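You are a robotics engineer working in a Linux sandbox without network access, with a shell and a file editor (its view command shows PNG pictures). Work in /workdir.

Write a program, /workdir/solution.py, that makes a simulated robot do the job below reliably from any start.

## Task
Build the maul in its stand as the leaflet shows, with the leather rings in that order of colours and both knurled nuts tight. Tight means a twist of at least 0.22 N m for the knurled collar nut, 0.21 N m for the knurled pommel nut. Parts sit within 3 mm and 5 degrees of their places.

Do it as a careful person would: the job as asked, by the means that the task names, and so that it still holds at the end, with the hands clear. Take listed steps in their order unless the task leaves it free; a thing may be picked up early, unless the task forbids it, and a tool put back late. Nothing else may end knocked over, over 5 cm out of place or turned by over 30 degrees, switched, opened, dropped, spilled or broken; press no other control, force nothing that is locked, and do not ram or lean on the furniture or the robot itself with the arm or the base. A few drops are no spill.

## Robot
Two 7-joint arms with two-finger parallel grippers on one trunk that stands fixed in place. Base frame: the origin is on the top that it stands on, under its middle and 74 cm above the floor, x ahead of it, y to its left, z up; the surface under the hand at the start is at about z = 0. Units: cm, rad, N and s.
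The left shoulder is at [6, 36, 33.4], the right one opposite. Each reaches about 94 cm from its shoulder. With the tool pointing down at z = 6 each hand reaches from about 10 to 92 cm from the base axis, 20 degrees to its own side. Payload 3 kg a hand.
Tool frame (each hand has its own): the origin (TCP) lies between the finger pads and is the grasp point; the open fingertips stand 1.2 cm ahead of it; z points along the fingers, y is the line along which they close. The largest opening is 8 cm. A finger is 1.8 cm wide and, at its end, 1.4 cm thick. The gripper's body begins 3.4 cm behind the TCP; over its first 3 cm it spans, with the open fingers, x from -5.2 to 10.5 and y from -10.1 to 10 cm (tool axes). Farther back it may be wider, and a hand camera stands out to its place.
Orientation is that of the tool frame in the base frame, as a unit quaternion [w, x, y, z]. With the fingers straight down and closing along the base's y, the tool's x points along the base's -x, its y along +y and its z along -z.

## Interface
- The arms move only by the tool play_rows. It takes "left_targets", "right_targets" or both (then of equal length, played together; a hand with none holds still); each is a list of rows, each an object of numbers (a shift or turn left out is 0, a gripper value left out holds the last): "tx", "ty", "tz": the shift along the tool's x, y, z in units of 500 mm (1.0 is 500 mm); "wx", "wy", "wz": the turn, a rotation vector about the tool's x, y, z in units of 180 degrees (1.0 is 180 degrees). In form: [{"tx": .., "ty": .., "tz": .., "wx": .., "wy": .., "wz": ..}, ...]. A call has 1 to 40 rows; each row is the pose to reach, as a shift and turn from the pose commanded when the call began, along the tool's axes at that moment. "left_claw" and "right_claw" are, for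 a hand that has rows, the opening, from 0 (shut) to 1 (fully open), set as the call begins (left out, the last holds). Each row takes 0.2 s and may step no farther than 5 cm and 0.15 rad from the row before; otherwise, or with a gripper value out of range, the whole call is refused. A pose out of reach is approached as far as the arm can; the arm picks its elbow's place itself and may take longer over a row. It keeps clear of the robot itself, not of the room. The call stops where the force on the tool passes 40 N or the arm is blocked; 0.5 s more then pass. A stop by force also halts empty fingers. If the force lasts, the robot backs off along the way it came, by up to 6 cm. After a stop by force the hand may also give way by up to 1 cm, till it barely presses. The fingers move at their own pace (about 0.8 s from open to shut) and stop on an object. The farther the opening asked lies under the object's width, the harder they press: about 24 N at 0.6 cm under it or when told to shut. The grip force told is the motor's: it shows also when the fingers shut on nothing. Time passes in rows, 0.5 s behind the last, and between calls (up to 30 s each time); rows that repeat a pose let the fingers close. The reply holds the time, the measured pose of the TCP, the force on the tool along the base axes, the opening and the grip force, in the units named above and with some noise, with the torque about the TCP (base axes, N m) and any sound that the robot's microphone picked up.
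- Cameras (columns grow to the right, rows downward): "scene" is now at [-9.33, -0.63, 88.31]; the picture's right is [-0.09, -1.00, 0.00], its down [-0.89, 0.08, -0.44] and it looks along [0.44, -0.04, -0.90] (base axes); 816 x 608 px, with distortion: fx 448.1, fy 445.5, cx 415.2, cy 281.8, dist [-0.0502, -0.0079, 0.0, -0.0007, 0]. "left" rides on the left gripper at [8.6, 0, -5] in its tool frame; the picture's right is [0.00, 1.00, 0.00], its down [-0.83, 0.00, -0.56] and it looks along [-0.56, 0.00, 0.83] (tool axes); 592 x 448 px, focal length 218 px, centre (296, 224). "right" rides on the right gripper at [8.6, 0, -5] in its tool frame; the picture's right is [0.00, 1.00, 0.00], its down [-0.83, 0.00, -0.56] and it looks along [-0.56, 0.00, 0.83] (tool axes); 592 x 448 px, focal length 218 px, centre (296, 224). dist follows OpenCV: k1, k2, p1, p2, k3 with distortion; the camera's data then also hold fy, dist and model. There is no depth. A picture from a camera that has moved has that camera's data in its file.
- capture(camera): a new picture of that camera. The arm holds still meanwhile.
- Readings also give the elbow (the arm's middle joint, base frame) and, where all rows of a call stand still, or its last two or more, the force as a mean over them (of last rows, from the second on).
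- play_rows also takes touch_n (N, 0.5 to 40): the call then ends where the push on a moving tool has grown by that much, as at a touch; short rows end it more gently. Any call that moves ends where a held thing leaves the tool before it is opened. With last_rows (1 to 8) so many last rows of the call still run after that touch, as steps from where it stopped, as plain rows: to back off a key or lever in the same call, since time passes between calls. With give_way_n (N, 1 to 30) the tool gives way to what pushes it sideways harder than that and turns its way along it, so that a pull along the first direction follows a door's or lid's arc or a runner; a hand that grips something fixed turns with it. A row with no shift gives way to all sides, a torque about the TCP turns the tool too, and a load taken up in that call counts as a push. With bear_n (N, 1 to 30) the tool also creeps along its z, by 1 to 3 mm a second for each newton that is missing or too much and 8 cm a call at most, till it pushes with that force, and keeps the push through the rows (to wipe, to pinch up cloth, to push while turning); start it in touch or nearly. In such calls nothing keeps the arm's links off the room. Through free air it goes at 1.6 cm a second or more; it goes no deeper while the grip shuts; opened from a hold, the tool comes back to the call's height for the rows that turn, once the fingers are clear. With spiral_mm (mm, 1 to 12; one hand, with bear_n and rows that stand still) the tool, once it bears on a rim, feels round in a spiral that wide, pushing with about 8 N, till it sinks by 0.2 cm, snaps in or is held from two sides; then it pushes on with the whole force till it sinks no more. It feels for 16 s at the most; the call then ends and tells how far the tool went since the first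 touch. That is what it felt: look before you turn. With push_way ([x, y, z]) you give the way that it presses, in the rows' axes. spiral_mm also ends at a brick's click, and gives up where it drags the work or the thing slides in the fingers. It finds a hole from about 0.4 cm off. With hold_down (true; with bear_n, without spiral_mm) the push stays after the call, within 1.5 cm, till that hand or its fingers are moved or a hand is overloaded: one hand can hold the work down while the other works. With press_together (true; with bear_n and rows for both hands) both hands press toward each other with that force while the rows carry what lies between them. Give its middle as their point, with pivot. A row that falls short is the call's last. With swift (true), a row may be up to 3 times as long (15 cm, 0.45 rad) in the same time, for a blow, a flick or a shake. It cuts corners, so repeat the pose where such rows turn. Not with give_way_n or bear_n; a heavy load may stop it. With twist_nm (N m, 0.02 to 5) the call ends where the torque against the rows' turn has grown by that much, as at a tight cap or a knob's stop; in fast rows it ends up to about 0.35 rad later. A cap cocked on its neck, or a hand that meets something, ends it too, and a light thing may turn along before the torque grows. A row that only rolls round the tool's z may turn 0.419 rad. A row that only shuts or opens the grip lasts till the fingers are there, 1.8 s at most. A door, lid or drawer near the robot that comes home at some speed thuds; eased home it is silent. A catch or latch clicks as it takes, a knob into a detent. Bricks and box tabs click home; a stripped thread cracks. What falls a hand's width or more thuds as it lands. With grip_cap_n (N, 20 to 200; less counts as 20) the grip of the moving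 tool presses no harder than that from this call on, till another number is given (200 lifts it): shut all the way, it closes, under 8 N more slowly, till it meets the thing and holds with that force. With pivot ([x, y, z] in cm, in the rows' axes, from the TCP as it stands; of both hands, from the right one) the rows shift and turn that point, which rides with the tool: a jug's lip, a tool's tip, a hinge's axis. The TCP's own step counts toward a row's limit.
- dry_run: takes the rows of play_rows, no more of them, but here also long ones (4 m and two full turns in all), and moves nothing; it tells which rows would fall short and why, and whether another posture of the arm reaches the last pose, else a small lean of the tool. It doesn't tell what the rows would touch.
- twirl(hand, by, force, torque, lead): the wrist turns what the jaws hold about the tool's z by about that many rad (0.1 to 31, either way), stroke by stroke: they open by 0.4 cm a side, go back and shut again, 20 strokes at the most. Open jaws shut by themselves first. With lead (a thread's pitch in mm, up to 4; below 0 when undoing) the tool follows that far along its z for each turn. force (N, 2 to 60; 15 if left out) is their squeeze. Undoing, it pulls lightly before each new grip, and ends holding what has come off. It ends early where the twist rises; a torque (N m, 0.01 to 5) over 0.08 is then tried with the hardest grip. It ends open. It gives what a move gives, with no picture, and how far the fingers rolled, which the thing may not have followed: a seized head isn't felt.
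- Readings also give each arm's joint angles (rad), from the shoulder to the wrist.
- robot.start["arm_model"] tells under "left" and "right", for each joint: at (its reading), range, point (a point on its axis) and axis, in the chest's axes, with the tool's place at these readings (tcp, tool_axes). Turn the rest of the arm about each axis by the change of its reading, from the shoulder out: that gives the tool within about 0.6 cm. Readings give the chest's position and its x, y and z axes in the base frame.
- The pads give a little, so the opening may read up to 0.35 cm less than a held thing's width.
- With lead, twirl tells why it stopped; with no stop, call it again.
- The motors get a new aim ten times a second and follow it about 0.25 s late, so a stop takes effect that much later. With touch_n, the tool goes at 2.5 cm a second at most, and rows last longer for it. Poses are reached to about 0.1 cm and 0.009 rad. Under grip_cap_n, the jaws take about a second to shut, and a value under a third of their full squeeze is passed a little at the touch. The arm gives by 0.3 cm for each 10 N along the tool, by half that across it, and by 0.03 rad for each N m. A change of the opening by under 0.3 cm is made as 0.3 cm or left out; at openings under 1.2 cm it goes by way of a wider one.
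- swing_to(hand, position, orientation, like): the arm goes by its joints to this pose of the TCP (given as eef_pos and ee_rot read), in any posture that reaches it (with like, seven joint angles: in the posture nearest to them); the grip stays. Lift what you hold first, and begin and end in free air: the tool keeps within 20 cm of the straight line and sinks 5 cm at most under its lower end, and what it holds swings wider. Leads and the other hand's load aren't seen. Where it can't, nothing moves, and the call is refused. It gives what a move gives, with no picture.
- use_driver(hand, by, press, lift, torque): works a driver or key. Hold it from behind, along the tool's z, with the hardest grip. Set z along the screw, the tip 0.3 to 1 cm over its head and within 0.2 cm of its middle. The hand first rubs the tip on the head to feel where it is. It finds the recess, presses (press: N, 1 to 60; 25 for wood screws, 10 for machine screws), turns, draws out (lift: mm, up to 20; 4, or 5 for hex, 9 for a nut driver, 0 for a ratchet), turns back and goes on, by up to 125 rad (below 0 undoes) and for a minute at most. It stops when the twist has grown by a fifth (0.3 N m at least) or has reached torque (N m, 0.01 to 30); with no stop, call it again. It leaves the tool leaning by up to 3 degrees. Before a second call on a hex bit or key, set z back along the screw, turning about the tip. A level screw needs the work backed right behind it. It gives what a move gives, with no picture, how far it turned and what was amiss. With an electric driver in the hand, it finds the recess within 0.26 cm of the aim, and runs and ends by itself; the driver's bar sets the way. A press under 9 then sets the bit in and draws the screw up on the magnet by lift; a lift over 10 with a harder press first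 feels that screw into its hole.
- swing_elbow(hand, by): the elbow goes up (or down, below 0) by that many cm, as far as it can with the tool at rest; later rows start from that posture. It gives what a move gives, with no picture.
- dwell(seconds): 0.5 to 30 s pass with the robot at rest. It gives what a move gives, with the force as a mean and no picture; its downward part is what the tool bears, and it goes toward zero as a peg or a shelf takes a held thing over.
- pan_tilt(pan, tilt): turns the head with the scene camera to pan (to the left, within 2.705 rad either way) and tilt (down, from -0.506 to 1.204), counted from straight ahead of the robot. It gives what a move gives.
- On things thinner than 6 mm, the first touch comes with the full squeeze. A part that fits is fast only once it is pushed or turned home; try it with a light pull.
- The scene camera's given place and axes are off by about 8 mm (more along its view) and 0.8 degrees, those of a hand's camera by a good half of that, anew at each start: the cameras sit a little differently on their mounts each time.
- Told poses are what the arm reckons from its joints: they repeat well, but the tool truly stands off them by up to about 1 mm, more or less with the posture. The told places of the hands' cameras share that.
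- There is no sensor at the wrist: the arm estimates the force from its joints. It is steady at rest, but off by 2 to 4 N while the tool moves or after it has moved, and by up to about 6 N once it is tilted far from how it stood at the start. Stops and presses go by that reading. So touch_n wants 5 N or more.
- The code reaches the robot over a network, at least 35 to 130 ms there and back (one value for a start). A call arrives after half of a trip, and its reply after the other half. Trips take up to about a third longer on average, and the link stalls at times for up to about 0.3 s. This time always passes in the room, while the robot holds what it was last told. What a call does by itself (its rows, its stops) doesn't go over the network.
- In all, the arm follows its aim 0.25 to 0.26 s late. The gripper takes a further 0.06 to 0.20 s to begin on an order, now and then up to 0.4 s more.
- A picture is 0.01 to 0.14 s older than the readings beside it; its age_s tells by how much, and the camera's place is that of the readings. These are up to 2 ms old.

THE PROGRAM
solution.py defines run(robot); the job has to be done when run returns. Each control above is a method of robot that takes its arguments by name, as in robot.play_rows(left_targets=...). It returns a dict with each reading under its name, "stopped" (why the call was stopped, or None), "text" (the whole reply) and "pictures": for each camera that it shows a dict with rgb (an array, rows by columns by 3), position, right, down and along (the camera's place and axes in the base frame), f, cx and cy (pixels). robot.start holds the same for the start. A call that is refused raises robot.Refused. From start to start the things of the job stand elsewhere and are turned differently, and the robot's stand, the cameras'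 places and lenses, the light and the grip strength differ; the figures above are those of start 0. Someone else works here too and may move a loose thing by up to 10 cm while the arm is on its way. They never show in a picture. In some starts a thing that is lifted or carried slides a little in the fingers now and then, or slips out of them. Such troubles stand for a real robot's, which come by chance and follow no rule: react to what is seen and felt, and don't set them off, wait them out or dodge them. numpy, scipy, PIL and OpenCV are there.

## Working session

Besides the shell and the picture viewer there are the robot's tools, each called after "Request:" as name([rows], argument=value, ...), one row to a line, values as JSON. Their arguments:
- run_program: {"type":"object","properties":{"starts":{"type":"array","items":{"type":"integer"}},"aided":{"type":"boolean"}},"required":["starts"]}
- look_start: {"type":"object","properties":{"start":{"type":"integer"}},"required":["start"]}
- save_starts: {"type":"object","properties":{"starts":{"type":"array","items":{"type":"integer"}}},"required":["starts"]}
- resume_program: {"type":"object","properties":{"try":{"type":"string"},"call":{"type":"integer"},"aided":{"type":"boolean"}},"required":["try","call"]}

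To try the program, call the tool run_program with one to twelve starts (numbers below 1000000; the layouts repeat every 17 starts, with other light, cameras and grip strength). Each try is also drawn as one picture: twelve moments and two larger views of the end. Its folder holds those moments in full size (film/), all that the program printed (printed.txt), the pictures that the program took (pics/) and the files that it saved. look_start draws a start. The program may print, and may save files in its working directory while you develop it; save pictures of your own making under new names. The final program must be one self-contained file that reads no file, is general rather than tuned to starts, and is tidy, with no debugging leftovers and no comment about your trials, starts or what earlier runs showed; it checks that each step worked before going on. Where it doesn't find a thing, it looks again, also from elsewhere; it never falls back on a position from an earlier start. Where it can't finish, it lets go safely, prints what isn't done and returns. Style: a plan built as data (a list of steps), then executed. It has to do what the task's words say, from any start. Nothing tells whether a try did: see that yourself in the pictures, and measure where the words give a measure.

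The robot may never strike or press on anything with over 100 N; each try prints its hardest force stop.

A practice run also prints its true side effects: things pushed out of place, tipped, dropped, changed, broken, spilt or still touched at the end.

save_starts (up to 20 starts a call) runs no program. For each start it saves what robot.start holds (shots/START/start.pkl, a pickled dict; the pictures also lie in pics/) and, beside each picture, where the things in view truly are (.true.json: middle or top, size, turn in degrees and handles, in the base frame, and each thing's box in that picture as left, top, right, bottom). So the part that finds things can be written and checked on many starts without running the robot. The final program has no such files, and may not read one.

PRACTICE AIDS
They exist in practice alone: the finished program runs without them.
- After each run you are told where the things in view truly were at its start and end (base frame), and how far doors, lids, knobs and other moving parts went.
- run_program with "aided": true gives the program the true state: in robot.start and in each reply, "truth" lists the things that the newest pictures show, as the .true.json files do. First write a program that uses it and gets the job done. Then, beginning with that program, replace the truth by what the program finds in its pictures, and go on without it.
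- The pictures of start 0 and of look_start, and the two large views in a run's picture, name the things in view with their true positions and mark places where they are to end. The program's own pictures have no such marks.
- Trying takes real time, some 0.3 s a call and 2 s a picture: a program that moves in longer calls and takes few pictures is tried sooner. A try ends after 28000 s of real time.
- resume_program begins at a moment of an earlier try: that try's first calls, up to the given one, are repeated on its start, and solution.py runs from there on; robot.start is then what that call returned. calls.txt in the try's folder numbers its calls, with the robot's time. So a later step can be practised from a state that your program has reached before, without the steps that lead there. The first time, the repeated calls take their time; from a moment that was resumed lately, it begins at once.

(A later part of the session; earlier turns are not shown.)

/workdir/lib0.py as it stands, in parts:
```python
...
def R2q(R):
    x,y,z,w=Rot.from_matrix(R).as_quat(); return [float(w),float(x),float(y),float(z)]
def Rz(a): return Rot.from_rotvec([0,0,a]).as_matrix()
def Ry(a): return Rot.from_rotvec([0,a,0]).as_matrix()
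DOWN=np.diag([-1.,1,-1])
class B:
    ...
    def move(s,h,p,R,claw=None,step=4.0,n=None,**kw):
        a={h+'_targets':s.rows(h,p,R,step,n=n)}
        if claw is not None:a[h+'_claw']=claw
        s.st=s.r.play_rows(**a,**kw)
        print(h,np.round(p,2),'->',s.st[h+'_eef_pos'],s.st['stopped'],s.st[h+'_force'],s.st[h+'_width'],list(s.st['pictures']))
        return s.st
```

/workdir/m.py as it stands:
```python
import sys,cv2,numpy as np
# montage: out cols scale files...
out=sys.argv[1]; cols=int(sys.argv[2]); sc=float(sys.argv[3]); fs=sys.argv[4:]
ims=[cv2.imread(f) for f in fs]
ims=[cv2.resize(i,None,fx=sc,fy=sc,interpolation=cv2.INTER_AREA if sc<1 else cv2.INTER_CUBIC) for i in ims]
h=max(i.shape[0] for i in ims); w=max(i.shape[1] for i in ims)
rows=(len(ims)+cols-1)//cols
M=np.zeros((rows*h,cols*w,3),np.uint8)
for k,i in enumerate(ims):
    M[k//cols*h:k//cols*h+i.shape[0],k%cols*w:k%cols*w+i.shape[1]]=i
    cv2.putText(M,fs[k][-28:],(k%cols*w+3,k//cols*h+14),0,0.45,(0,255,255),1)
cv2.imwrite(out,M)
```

View /workdir/v/a.png

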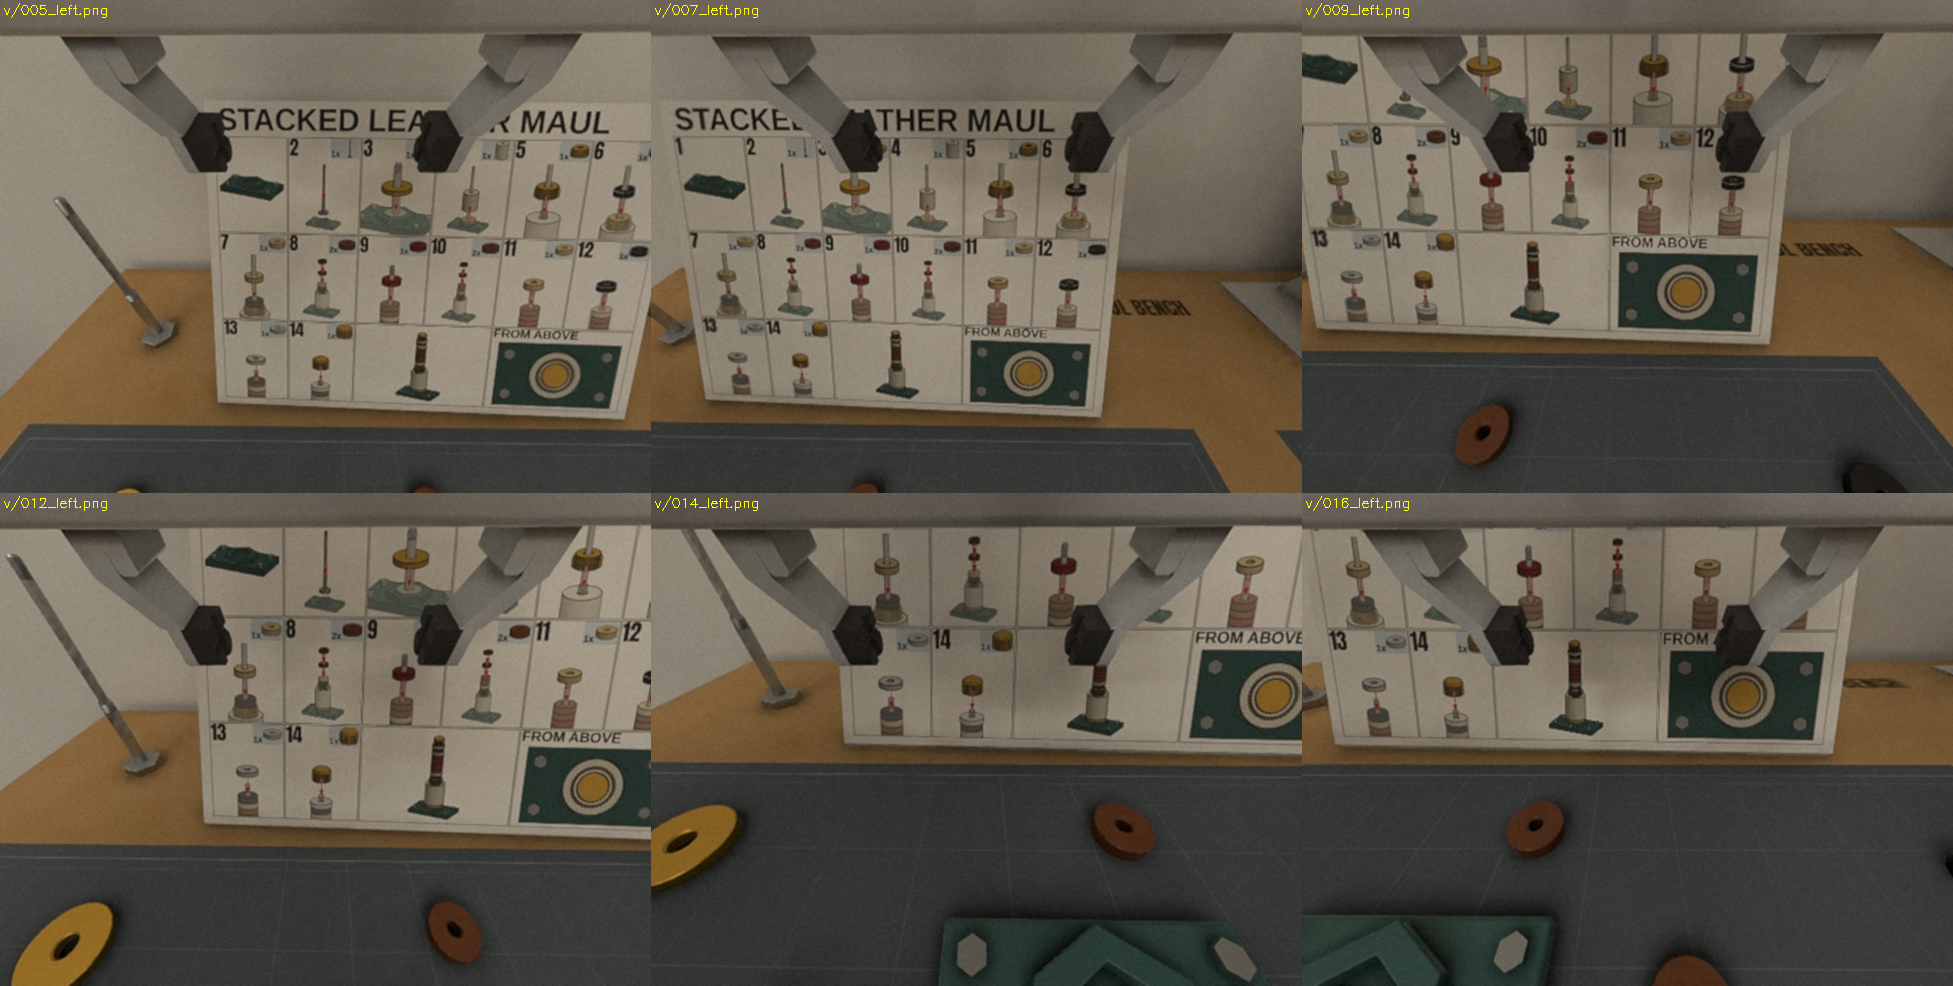

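View /workdir/v/b.png

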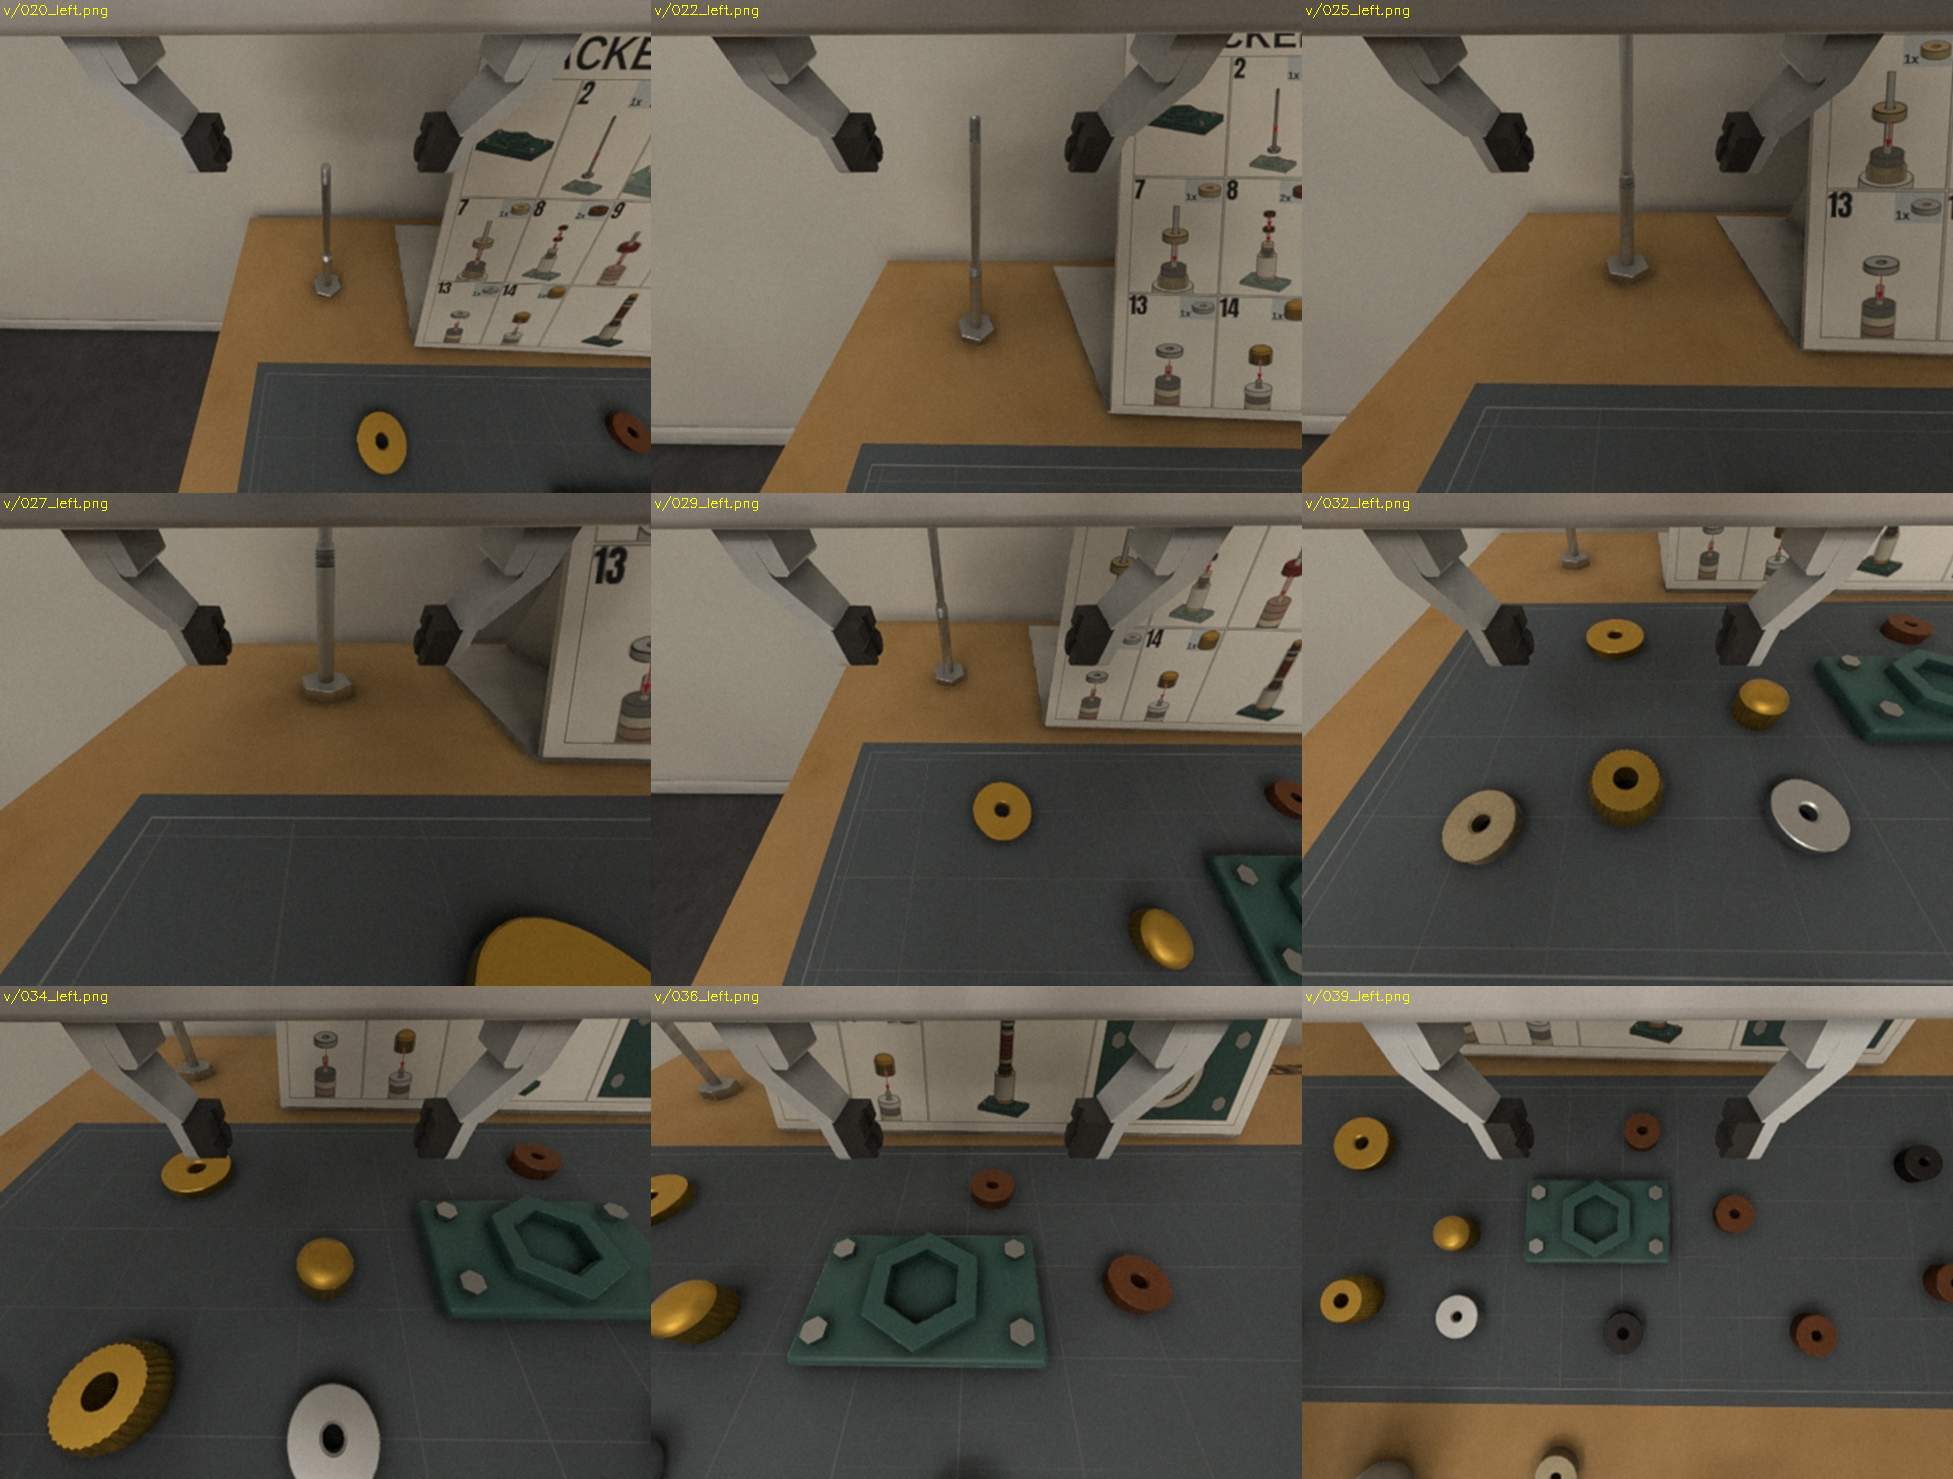

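```bash
cd /workdir; cat lib0.py > solution.py; cat >> solution.py <<'E'
def run(robot):
    b=B(robot)
    b.move('right',[35,-40,35],DOWN)
    b.move('left',[35,12,25],DOWN)
    # right camera looks along +y at the left hand
    R=Rz(np.pi/2)@Ry(-0.976)@DOWN
    cam=np.array([35,-22,30.])
    p=cam-R@np.array([8.6,0,-5])
    r=robot.swing_to(hand='right',position=list(p),orientation=R2q(R)); b.st=r; print(r['text'])
    robot.capture(camera='right')
    b.move('left',[35,3,25],DOWN)
    robot.capture(camera='right')
    b.move('left',[35,3,25],DOWN,claw=0.4,n=5)
    robot.capture(camera='right')
    robot.capture(camera='left')
    b.move('left',[35,3,25],Rz(-np.pi/2)@DOWN)
    robot.capture(camera='right')
    b.move('left',[35,3,25],Rz(-np.pi/2)@DOWN,claw=1,n=5)
    robot.capture(camera='right')
    b.move('left',[35,3,25],Rz(-np.pi/4)@DOWN,claw=0,n=7)
    robot.capture(camera='right')
    robot.capture(camera='left')
    robot.capture(camera='scene')
E
```

```text
(no output)
```

Request:
run_program(starts=[3])

```text
start 3: the program ran to its end; ended at 20 s after 17 calls; force stops 0; side effects: none; picture: runs/005_start3/film.png
truly, at the start (base frame, cm): maul core middle [48.0, 28.2, 10.2], turned -66.0 degrees; wide brass washer middle [43.1, 8.9, 0.4], turned -110.0 degrees; nylon head middle [16.0, 22.0, 3.0], turned -4.0 degrees; black leather ring middle [43.3, -4.4, 0.5], turned 80.0 degrees; cream leather ring middle [27.8, -10.2, 0.5], turned -105.0 degrees; brown leather ring middle [43.2, -21.6, 0.5], turned 3.0 degrees; brown leather ring middle [31.1, -33.7, 0.5], turned 71.0 degrees; red leather ring middle [12.2, -8.8, 0.5], turned 14.0 degrees; brown leather ring middle [24.9, -3.8, 0.5], turned 69.0 degrees; brown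 leather ring middle [15.6, 4.4, 0.5], turned -171.0 degrees; cream leather ring middle [28.1, 5.1, 0.5], turned 71.0 degrees; black leather ring middle [42.3, 2.7, 0.5], turned 180.0 degrees; butt plate middle [19.2, 10.7, 0.4], turned -65.0 degrees; knurled collar nut middle [32.9, 16.0, 0.8], turned 140.0 degrees; knurled pommel nut middle [37.3, 22.5, 1.1], turned 149.0 degrees; maul leaflet middle [59.4, -2.8, 13.3], turned -93.0 degrees
truly, at the end (base frame, cm): maul core middle [48.0, 28.2, 10.2], turned -66.0 degrees; wide brass washer middle [43.1, 8.9, 0.4], turned -110.0 degrees; nylon head middle [16.0, 22.0, 3.0], turned -4.0 degrees; black leather ring middle [43.3, -4.4, 0.5], turned 80.0 degrees; cream leather ring middle [27.8, -10.2, 0.5], turned -105.0 degrees; brown leather ring middle [43.2, -21.6, 0.5], turned 3.0 degrees; brown leather ring middle [31.1, -33.7, 0.5], turned 71.0 degrees; red leather ring middle [12.2, -8.8, 0.5], turned 14.0 degrees; brown leather ring middle [24.9, -3.8, 0.5], turned 69.0 degrees; brown leather ring middle [15.6, 4.4, 0.5], turned -171.0 degrees; cream leather ring middle [28.1, 5.1, 0.5], turned 71.0 degrees; black leather ring middle [42.3, 2.7, 0.5], turned 180.0 degrees; butt plate middle [19.2, 10.7, 0.4], turned -65.0 degrees; knurled collar nut middle [32.9, 16.0, 0.8], turned 140.0 degrees; knurled pommel nut middle [37.3, 22.5, 1.1], turned 149.0 degrees; maul leaflet middle [59.4, -2.8, 13.3], turned -93.0 degrees
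right [ 35 -40  35] -> [35.0, -40.02, 34.96] None [0.2, -0.2, -1.4] 8.0 []
left [35 12 25] -> [34.95, 12.03, 25.04] None [0.9, 1.9, 0.6] 8.0 []
clock: 8.8
left_eef_pos: [35.0, 12.04, 25.03]
left_ee_rot: [0.0, 0.0, 1.0, 0.0]
left_force: [0.8, 2.2, 0.3]
left_moment: [-0.29, 0.17, -0.04]
left_width: 8.0
left_grip_force: 0.1
left_joint angles: [0.056, -0.504, 0.656, 2.71, 0.391, 0.883, 0.393]
left_elbow: [-3.8, 31.5, 64.21]
right_eef_pos: [35.06, -13.04, 34.31]
right_ee_rot: [0.33, -0.624, 0.625, 0.333]
right_force: [-1.4, -1.6, 0.1]
right_moment: [0.23, -0.26, -0.11]
right_width: 8.0
right_grip_force: 0.0
right_joint angles: [0.037, -0.737, 0.262, 2.852, 1.3, 1.182, -1.986]
right_elbow: [-9.4, -34.4, 62.2]
chest position: [-0.0, -0.0, 33.39]
chest axes: [[1.0, 0.0, 0.0], [0.0, 1.0, 0.0], [0.0, 0.0, 1.0]]
head pan, tilt: [0.061, 1.096]
left [35  3 25] -> [34.98, 2.94, 25.04] None [3.0, 2.1, 1.1] 8.0 []
left [35  3 25] -> [35.0, 3.06, 24.96] None [2.6, 1.5, 1.0] 3.2 []
left [35  3 25] -> [34.96, 2.98, 25.01] None [0.3, 2.8, -0.4] 3.2 []
left [35  3 25] -> [35.03, 2.98, 24.98] None [-0.1, 1.2, -0.9] 7.99 []
left [35  3 25] -> [35.05, 3.01, 24.95] None [1.9, 2.8, -0.8] 0.0 []
```

```bash
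cd /workdir; rm v/0*; python3 - <<'E'
import cv2,glob
for f in sorted(glob.glob('runs/005_start3/pics/*t.png'))[2:]:
    i=cv2.imread(f); cv2.imwrite('v/'+f.split('/')[-1],i[::-1,::-1])
E
python3 m.py v/a.png 3 1.1 v/0*t.png
```

```text
(no output)
```

View /workdir/v/a.png

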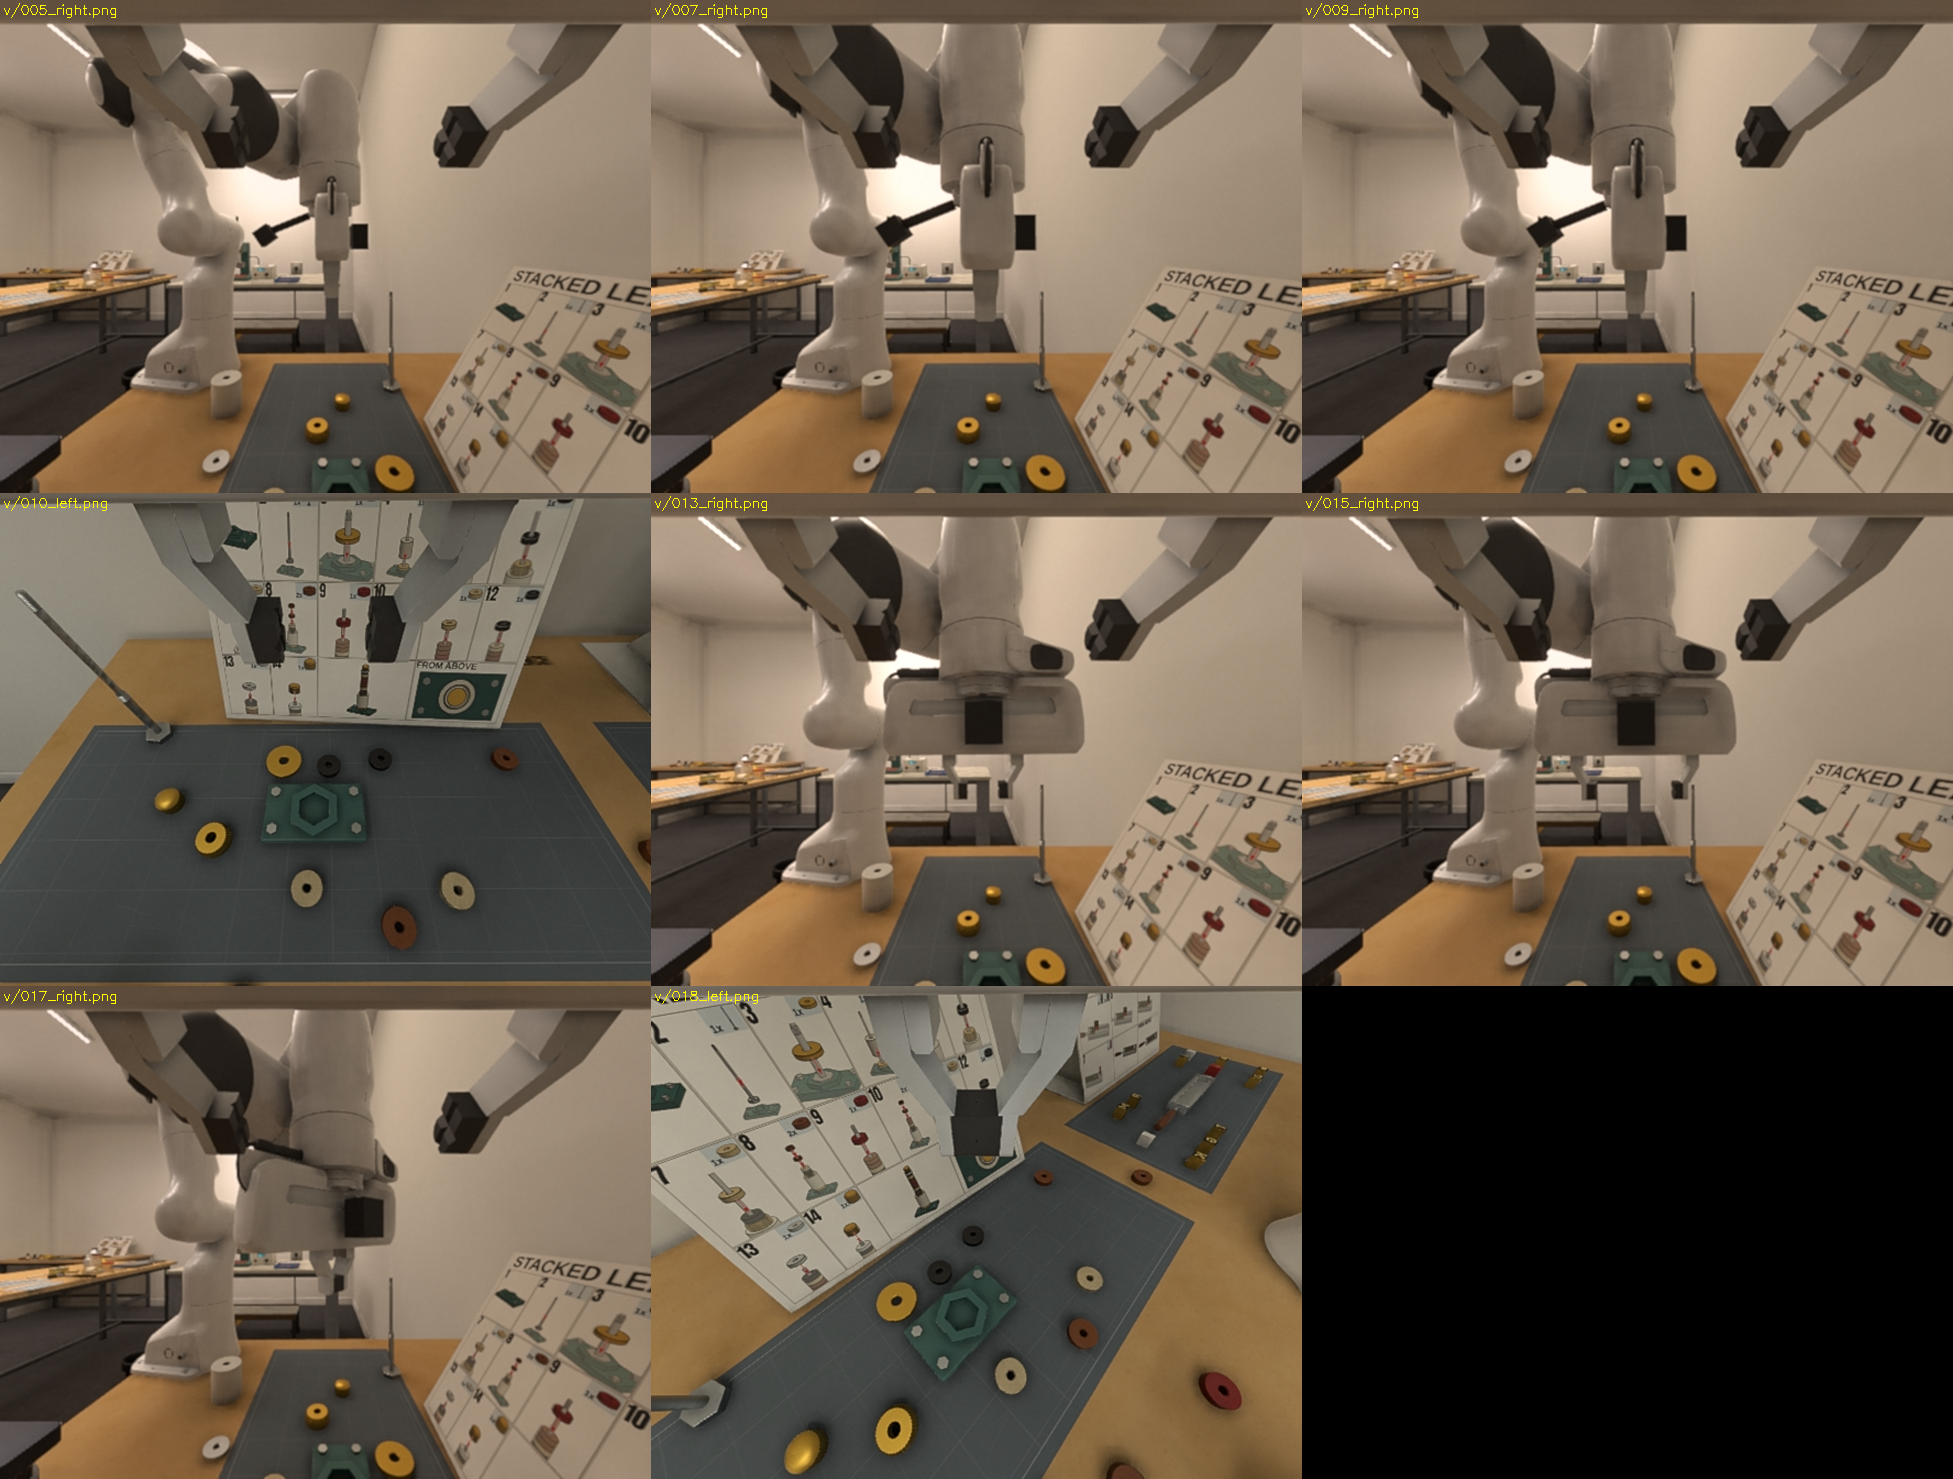

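View /workdir/runs/005_start3/film.png

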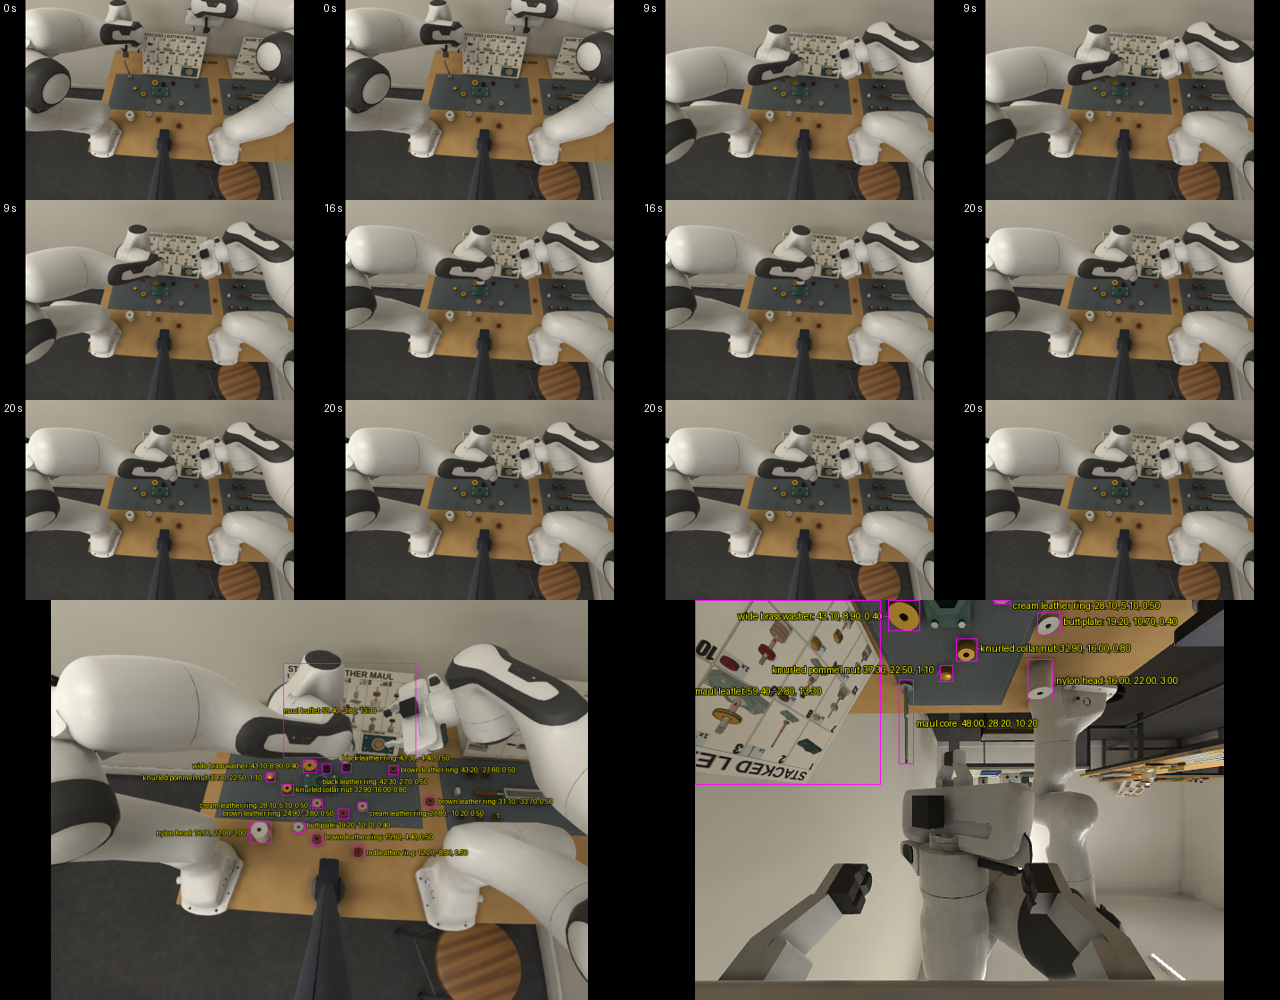

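```bash
cd /workdir; cat > dev.py <<'E'
import json,cv2,numpy as np,glob
def load(f):
    d=json.load(open(f.replace('.png','.json')))
    d={k:(np.array(v) if isinstance(v,list) else v) for k,v in d.items()}
    d['rgb']=cv2.imread(f)[:,:,::-1].copy(); return d
def crop(f,x0,y0,x1,y1,s,gain=1.0,flip=True):
    i=cv2.imread(f)
    if flip:i=i[::-1,::-1]
    return np.clip(cv2.resize(i[y0:y1,x0:x1],None,fx=s,fy=s,interpolation=cv2.INTER_CUBIC)*gain,0,255).astype(np.uint8)
def tile(ims,cols):
    h=max(i.shape[0] for i in ims); w=max(i.shape[1] for i in ims)
    M=np.zeros(((len(ims)+cols-1)//cols*h,cols*w,3),np.uint8)
    for k,i in enumerate(ims): M[k//cols*h:k//cols*h+i.shape[0],k%cols*w:k%cols*w+i.shape[1]]=i
    return M
E
python3 - <<'E'
from dev import *
p='runs/004_start1/pics/'
ims=[crop(p+'027_left.png',240,25,360,200,4,1.6),crop(p+'022_left.png',265,90,325,177,8,1.6),crop(p+'036_left.png',180,210,310,385,4,1.8),crop(p+'034_left.png',35,300,175,448,3.5,1.6),
crop('runs/005_start3/pics/007_right.png',190,130,370,330,3,1.2),crop('runs/005_start3/pics/007_right.png',370,80,470,180,5,2),crop(p+'034_left.png',240,210,360,448,3,1.6),crop(p+'032_left.png',110,220,330,360,2.4,1.6)]
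cv2.imwrite('v/a.png',tile(ims,4))
E
```

```text
(no output)
```

View /workdir/v/a.png

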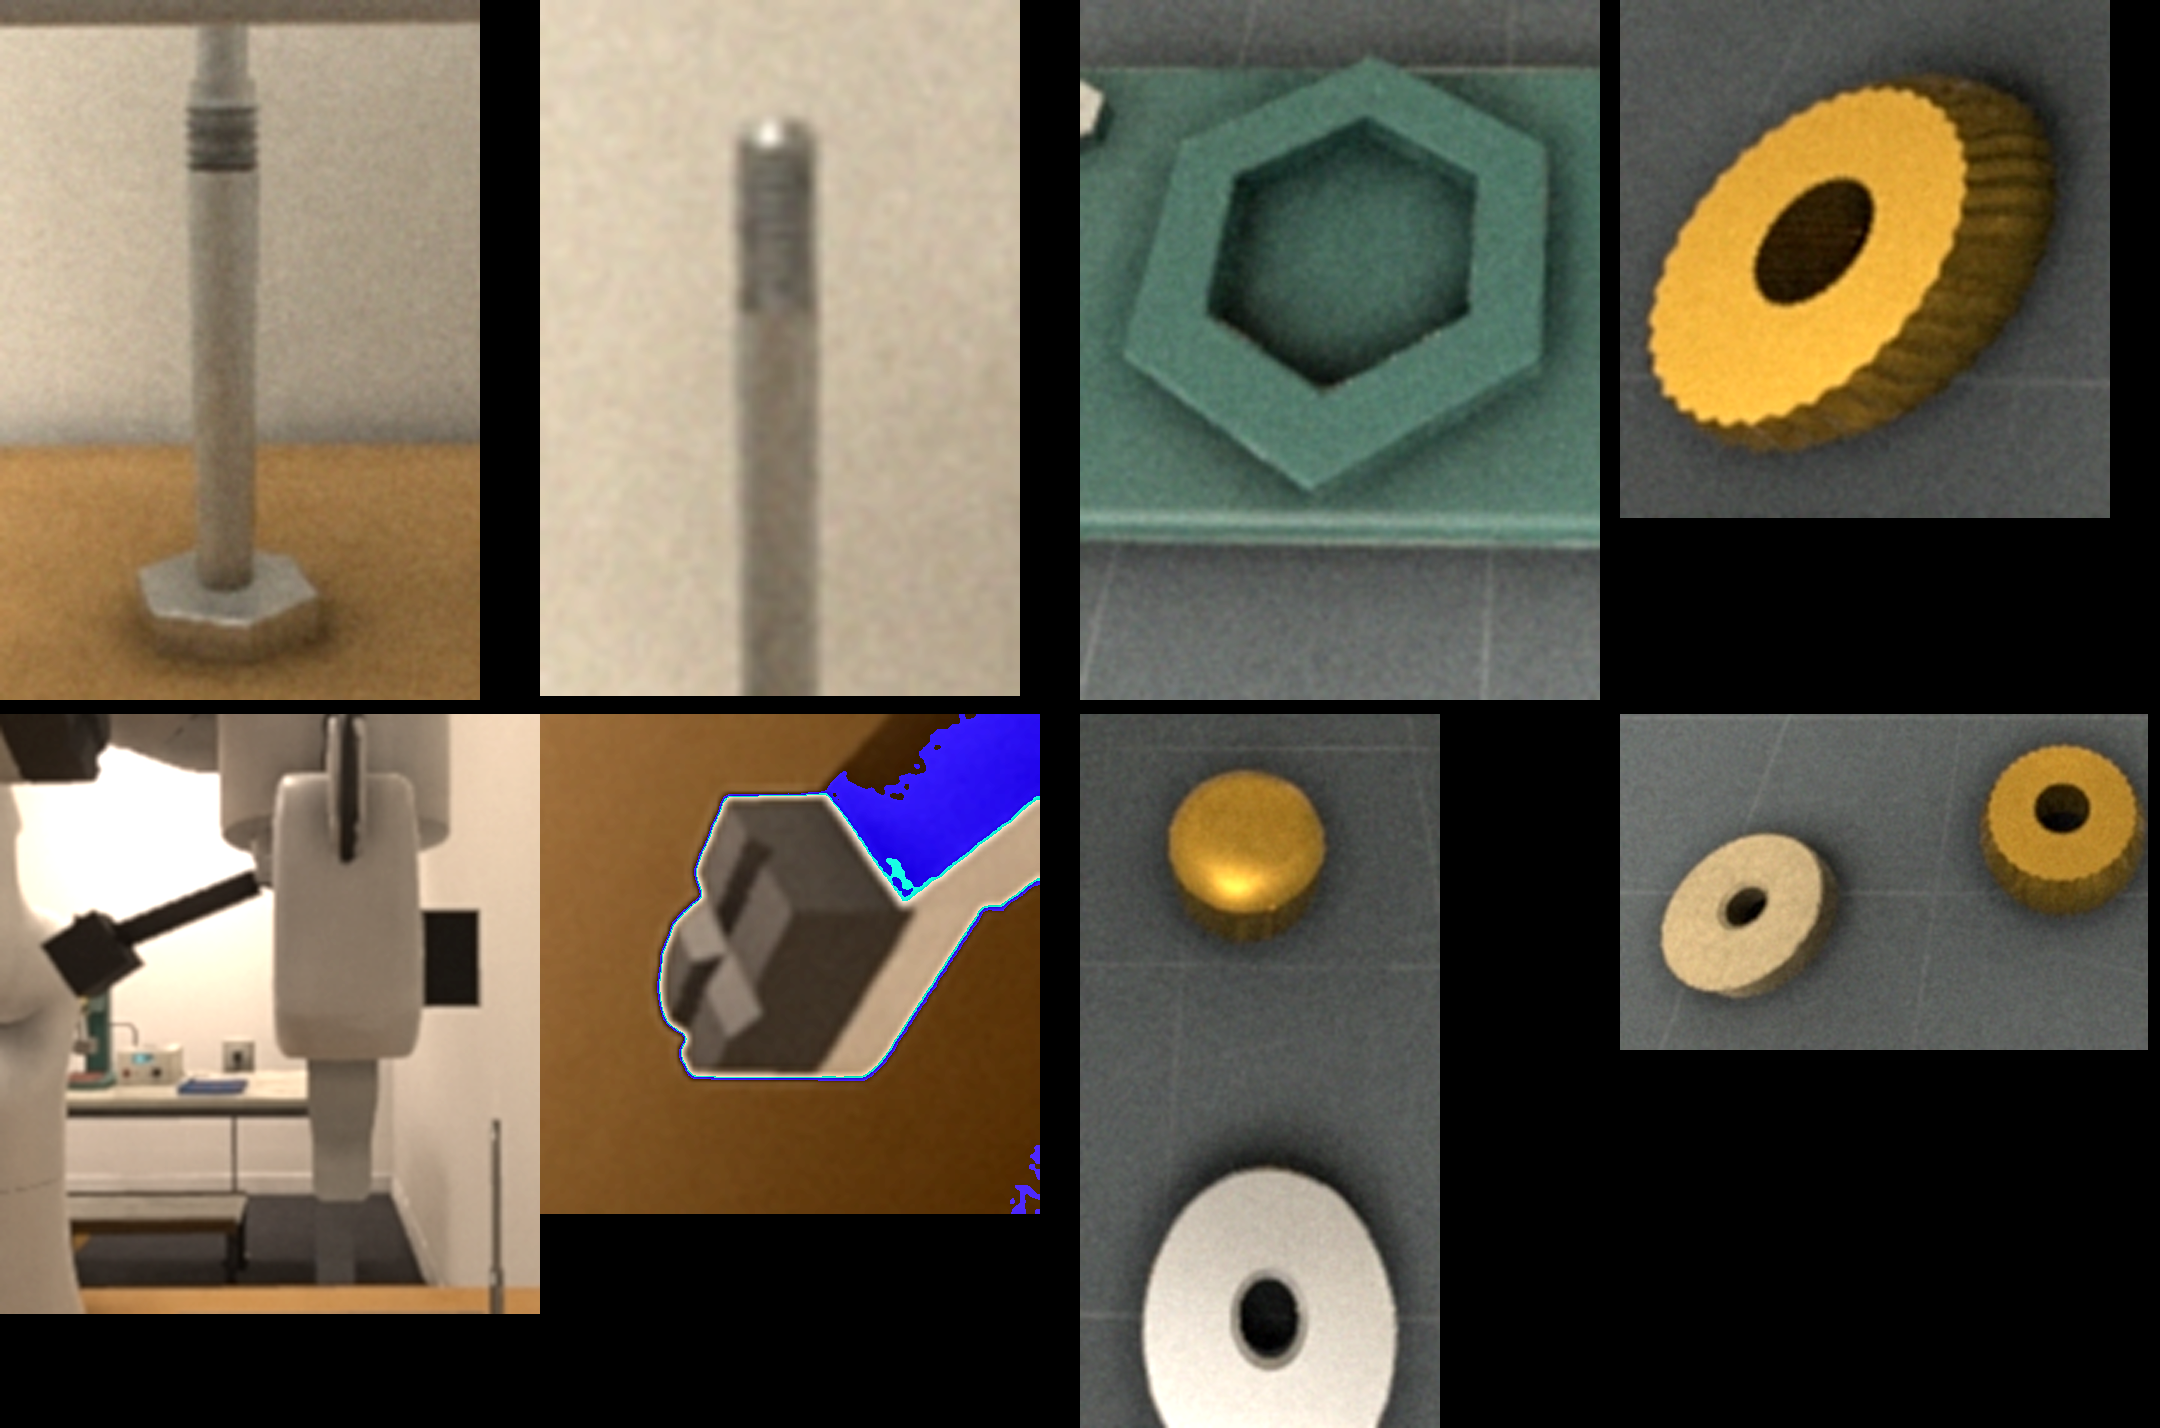

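```bash
mkdir -p /workdir/src; cd /workdir; cat > src/a_geom.py <<'E'
import itertools

import cv2
import numpy as np
from scipy.ndimage import maximum_filter
from scipy.optimize import least_squares
from scipy.spatial.transform import Rotation

# ---------------------------------------------------------------- geometry

UP = np.array([0.0, 0.0, 1.0])
TOOL_DOWN = np.diag([-1.0, 1.0, -1.0])


def rot(vector):
    return Rotation.from_rotvec(vector).as_matrix()


def rotvec(matrix):
    return Rotation.from_matrix(matrix).as_rotvec()


def tool_axes(yaw, tilt=0.0):
    """Fingers down with the camera looking along yaw; tilt swings the fingers that way."""
    return rot([0, 0, yaw]) @ rot([0, -tilt, 0]) @ TOOL_DOWN


def heading(angle):
    return np.array([np.cos(angle), np.sin(angle), 0.0])


def bearing(vector):
    return float(np.arctan2(vector[1], vector[0]))


def wrap(angle, period=2 * np.pi):
    return (angle + period / 2) % period - period / 2


def at(point, z):
    return np.array([point[0], point[1], z], float)


def unit(vectors):
    return vectors / np.maximum(np.linalg.norm(vectors, axis=-1, keepdims=True), 1e-9)


def gap(a, b):
    """Distance between two points as seen from above."""
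    return float(np.hypot(a[0] - b[0], a[1] - b[1]))


def spokes(count):
    angles = np.arange(count) * 2 * np.pi / count
    return np.stack([np.cos(angles), np.sin(angles), np.zeros(count)], 1)


def circle(centre, radius, count=48):
    """Points and outward normals of a level circle."""
    normals = spokes(count)
    return np.asarray(centre) + radius * normals, normals


def hexagon(centre, across, yaw, count=7):
    """Points and outward normals of a level hexagon with one flat facing yaw."""
    normals = np.repeat(spokes(6) @ rot([0, 0, -yaw]), count, 0)
    along = np.tile(np.linspace(-0.21, 0.21, count), 6)[:, None] * np.cross(UP, normals)
    return np.asarray(centre) + across * (normals / 2 + along), normals

E
cat > tmpview.py <<'E'
exec(open('src/a_geom.py').read())
from dev import *
class View:
    def __init__(s,pic,mount=np.zeros(6)):
        s.rgb=pic['rgb'].astype(np.float32); s.pic=pic
        s.R0=np.stack([pic['right'],pic['down'],pic['along']],1); s.p0=np.array(pic['position'])
        u,_,v=np.linalg.svd(s.R0); s.R0=u@v
        s.set(mount)
    def set(s,m):
        s.R=s.R0@rot(m[3:]); s.p=s.p0+s.R0@m[:3]
    def project(s,P):
        c=(P-s.p)@s.R
        return c[...,:2]/np.maximum(c[...,2:],1e-3)*s.pic['f']+[s.pic['cx']-.5,s.pic['cy']-.5]
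    def sample(s,uv):
        uv=uv.astype(np.float32)
        return cv2.remap(s.rgb,uv[...,0],uv[...,1],cv2.INTER_CUBIC,borderMode=cv2.BORDER_REPLICATE)
    def edges(s,P,N,reach=4):
        uv=s.project(P); t=unit(s.project(P+0.01*np.cross(UP,N))-uv); n=np.stack([t[:,1],-t[:,0]],1)
        n*=np.sign(((s.project(P+.01*N)-uv)*n).sum(1))[:,None]
        o=np.arange(-reach-1,reach+1.01,.25)
        I=sum(s.sample(uv[:,None]+o[None,:,None]*n[:,None]+k*t[:,None]) for k in(-1,0,1))/3
        g=np.linalg.norm(I[:,8:]-I[:,:-8],axis=2); k=g.argmax(1); 
        w=np.maximum(g-0.7*g.max(1,keepdims=True),0)*(abs(np.arange(g.shape[1])-k[:,None])<7)
        off=(w*o[4:-4]).sum(1)/w.sum(1)
        return uv+off[:,None]*n,n
E
cat > t1.py <<'E'
exec(open('tmpview.py').read())
p='runs/004_start1/pics/'
V=[View(load(p+f'{k:03d}_left.png')) for k in (32,34,36,39,29,16,14)]
objs=[([42.9,25.7,.8],2.4),([26.9,2.3,1],1.6),([27.4,31.3,1],1.6),([44,.7,1],1.6),([36.7,-7,1],1.6),([28.1,15.9,.8],1.7),([29.4,24.6,1.6],1.87),([26.9,-13.1,1],1.6)]
m=np.zeros(6); X=np.array([o[0][:2]+[o[1]] for o in objs])
for it,reach in enumerate((10,8,6,4,3,2,2)):
    obs=[]
    for v in V:
        v.set(m)
        for j,(c,r) in enumerate(objs):
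            P,N=circle(at(X[j],c[2]),X[j,2]); uv=v.project(P)
            if uv.min()<3 or uv[:,0].max()>589 or uv[:,1].max()>290: continue
            obs.append((v,j,*v.edges(P,N,reach)))
    def f(x):
        o=[]
        for v in V:v.set(x[:6])
        Y=x[6:].reshape(-1,3) if it>3 else X
        for v,j,e,n in obs:
            o.append(((v.project(circle(at(Y[j],objs[j][0][2]),Y[j,2])[0])-e)*n).sum(1))
        return np.concatenate(o)
    r=least_squares(f,np.r_[m,X.ravel()] if it>3 else m,loss='cauchy',f_scale=reach/4); m=r.x[:6]
    if it>3:X=r.x[6:].reshape(-1,3)
    print(m.round(4),np.median(abs(r.fun)),len(obs))
print(X.round(3))
np.save('m1.npy',m)
for v in V:v.set(m)
ims=[]
for z in (1.0,1.8):
  for v in V[:4]:
    g=np.stack(np.meshgrid(-np.arange(-7,7,.03)+4,-np.arange(-5,5,.03)+36)[::-1]+(np.full((334,467),z),),-1)
    ims.append(np.clip(v.sample(v.project(g))[:,:,::-1]*1.8,0,255).astype(np.uint8))
cv2.imwrite('v/a.png',tile(ims,4))
E
python3 t1.py
```

```text
[-0.3778  0.1946 -0.3504 -0.0075  0.0136 -0.0048] 0.9289834185972146 14
[-0.3825  0.213  -0.3394 -0.0067  0.014  -0.0058] 0.6550695693182733 14
[-0.3737  0.2074 -0.3365 -0.0069  0.0136 -0.0059] 0.637461164261981 14
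[-0.339   0.2085 -0.3254 -0.0067  0.0118 -0.0063] 0.5360370950085365 14
[-7.7079e+00  2.5490e-01 -2.5430e-01 -5.5000e-03  1.1700e-02 -5.8000e-03] 0.19981327605300103 14
[-7.303e+00  2.295e-01 -2.593e-01 -5.900e-03  1.100e-02 -6.400e-03] 0.18798411008438717 14
[-7.5579e+00  1.9530e-01 -2.6180e-01 -8.0000e-03  1.1200e-02 -6.4000e-03] 0.16918843851391902 14
[[ 42.905  18.384   2.403]
 [ 26.948  -4.908   1.597]
 [ 27.444  24.015   1.59 ]
 [ 43.974  -6.462   1.584]
 [ 36.727 -14.194   1.584]
 [ 28.106   8.659   1.709]
 [ 29.433  17.377   1.626]
 [ 26.946 -20.264   1.589]]
```

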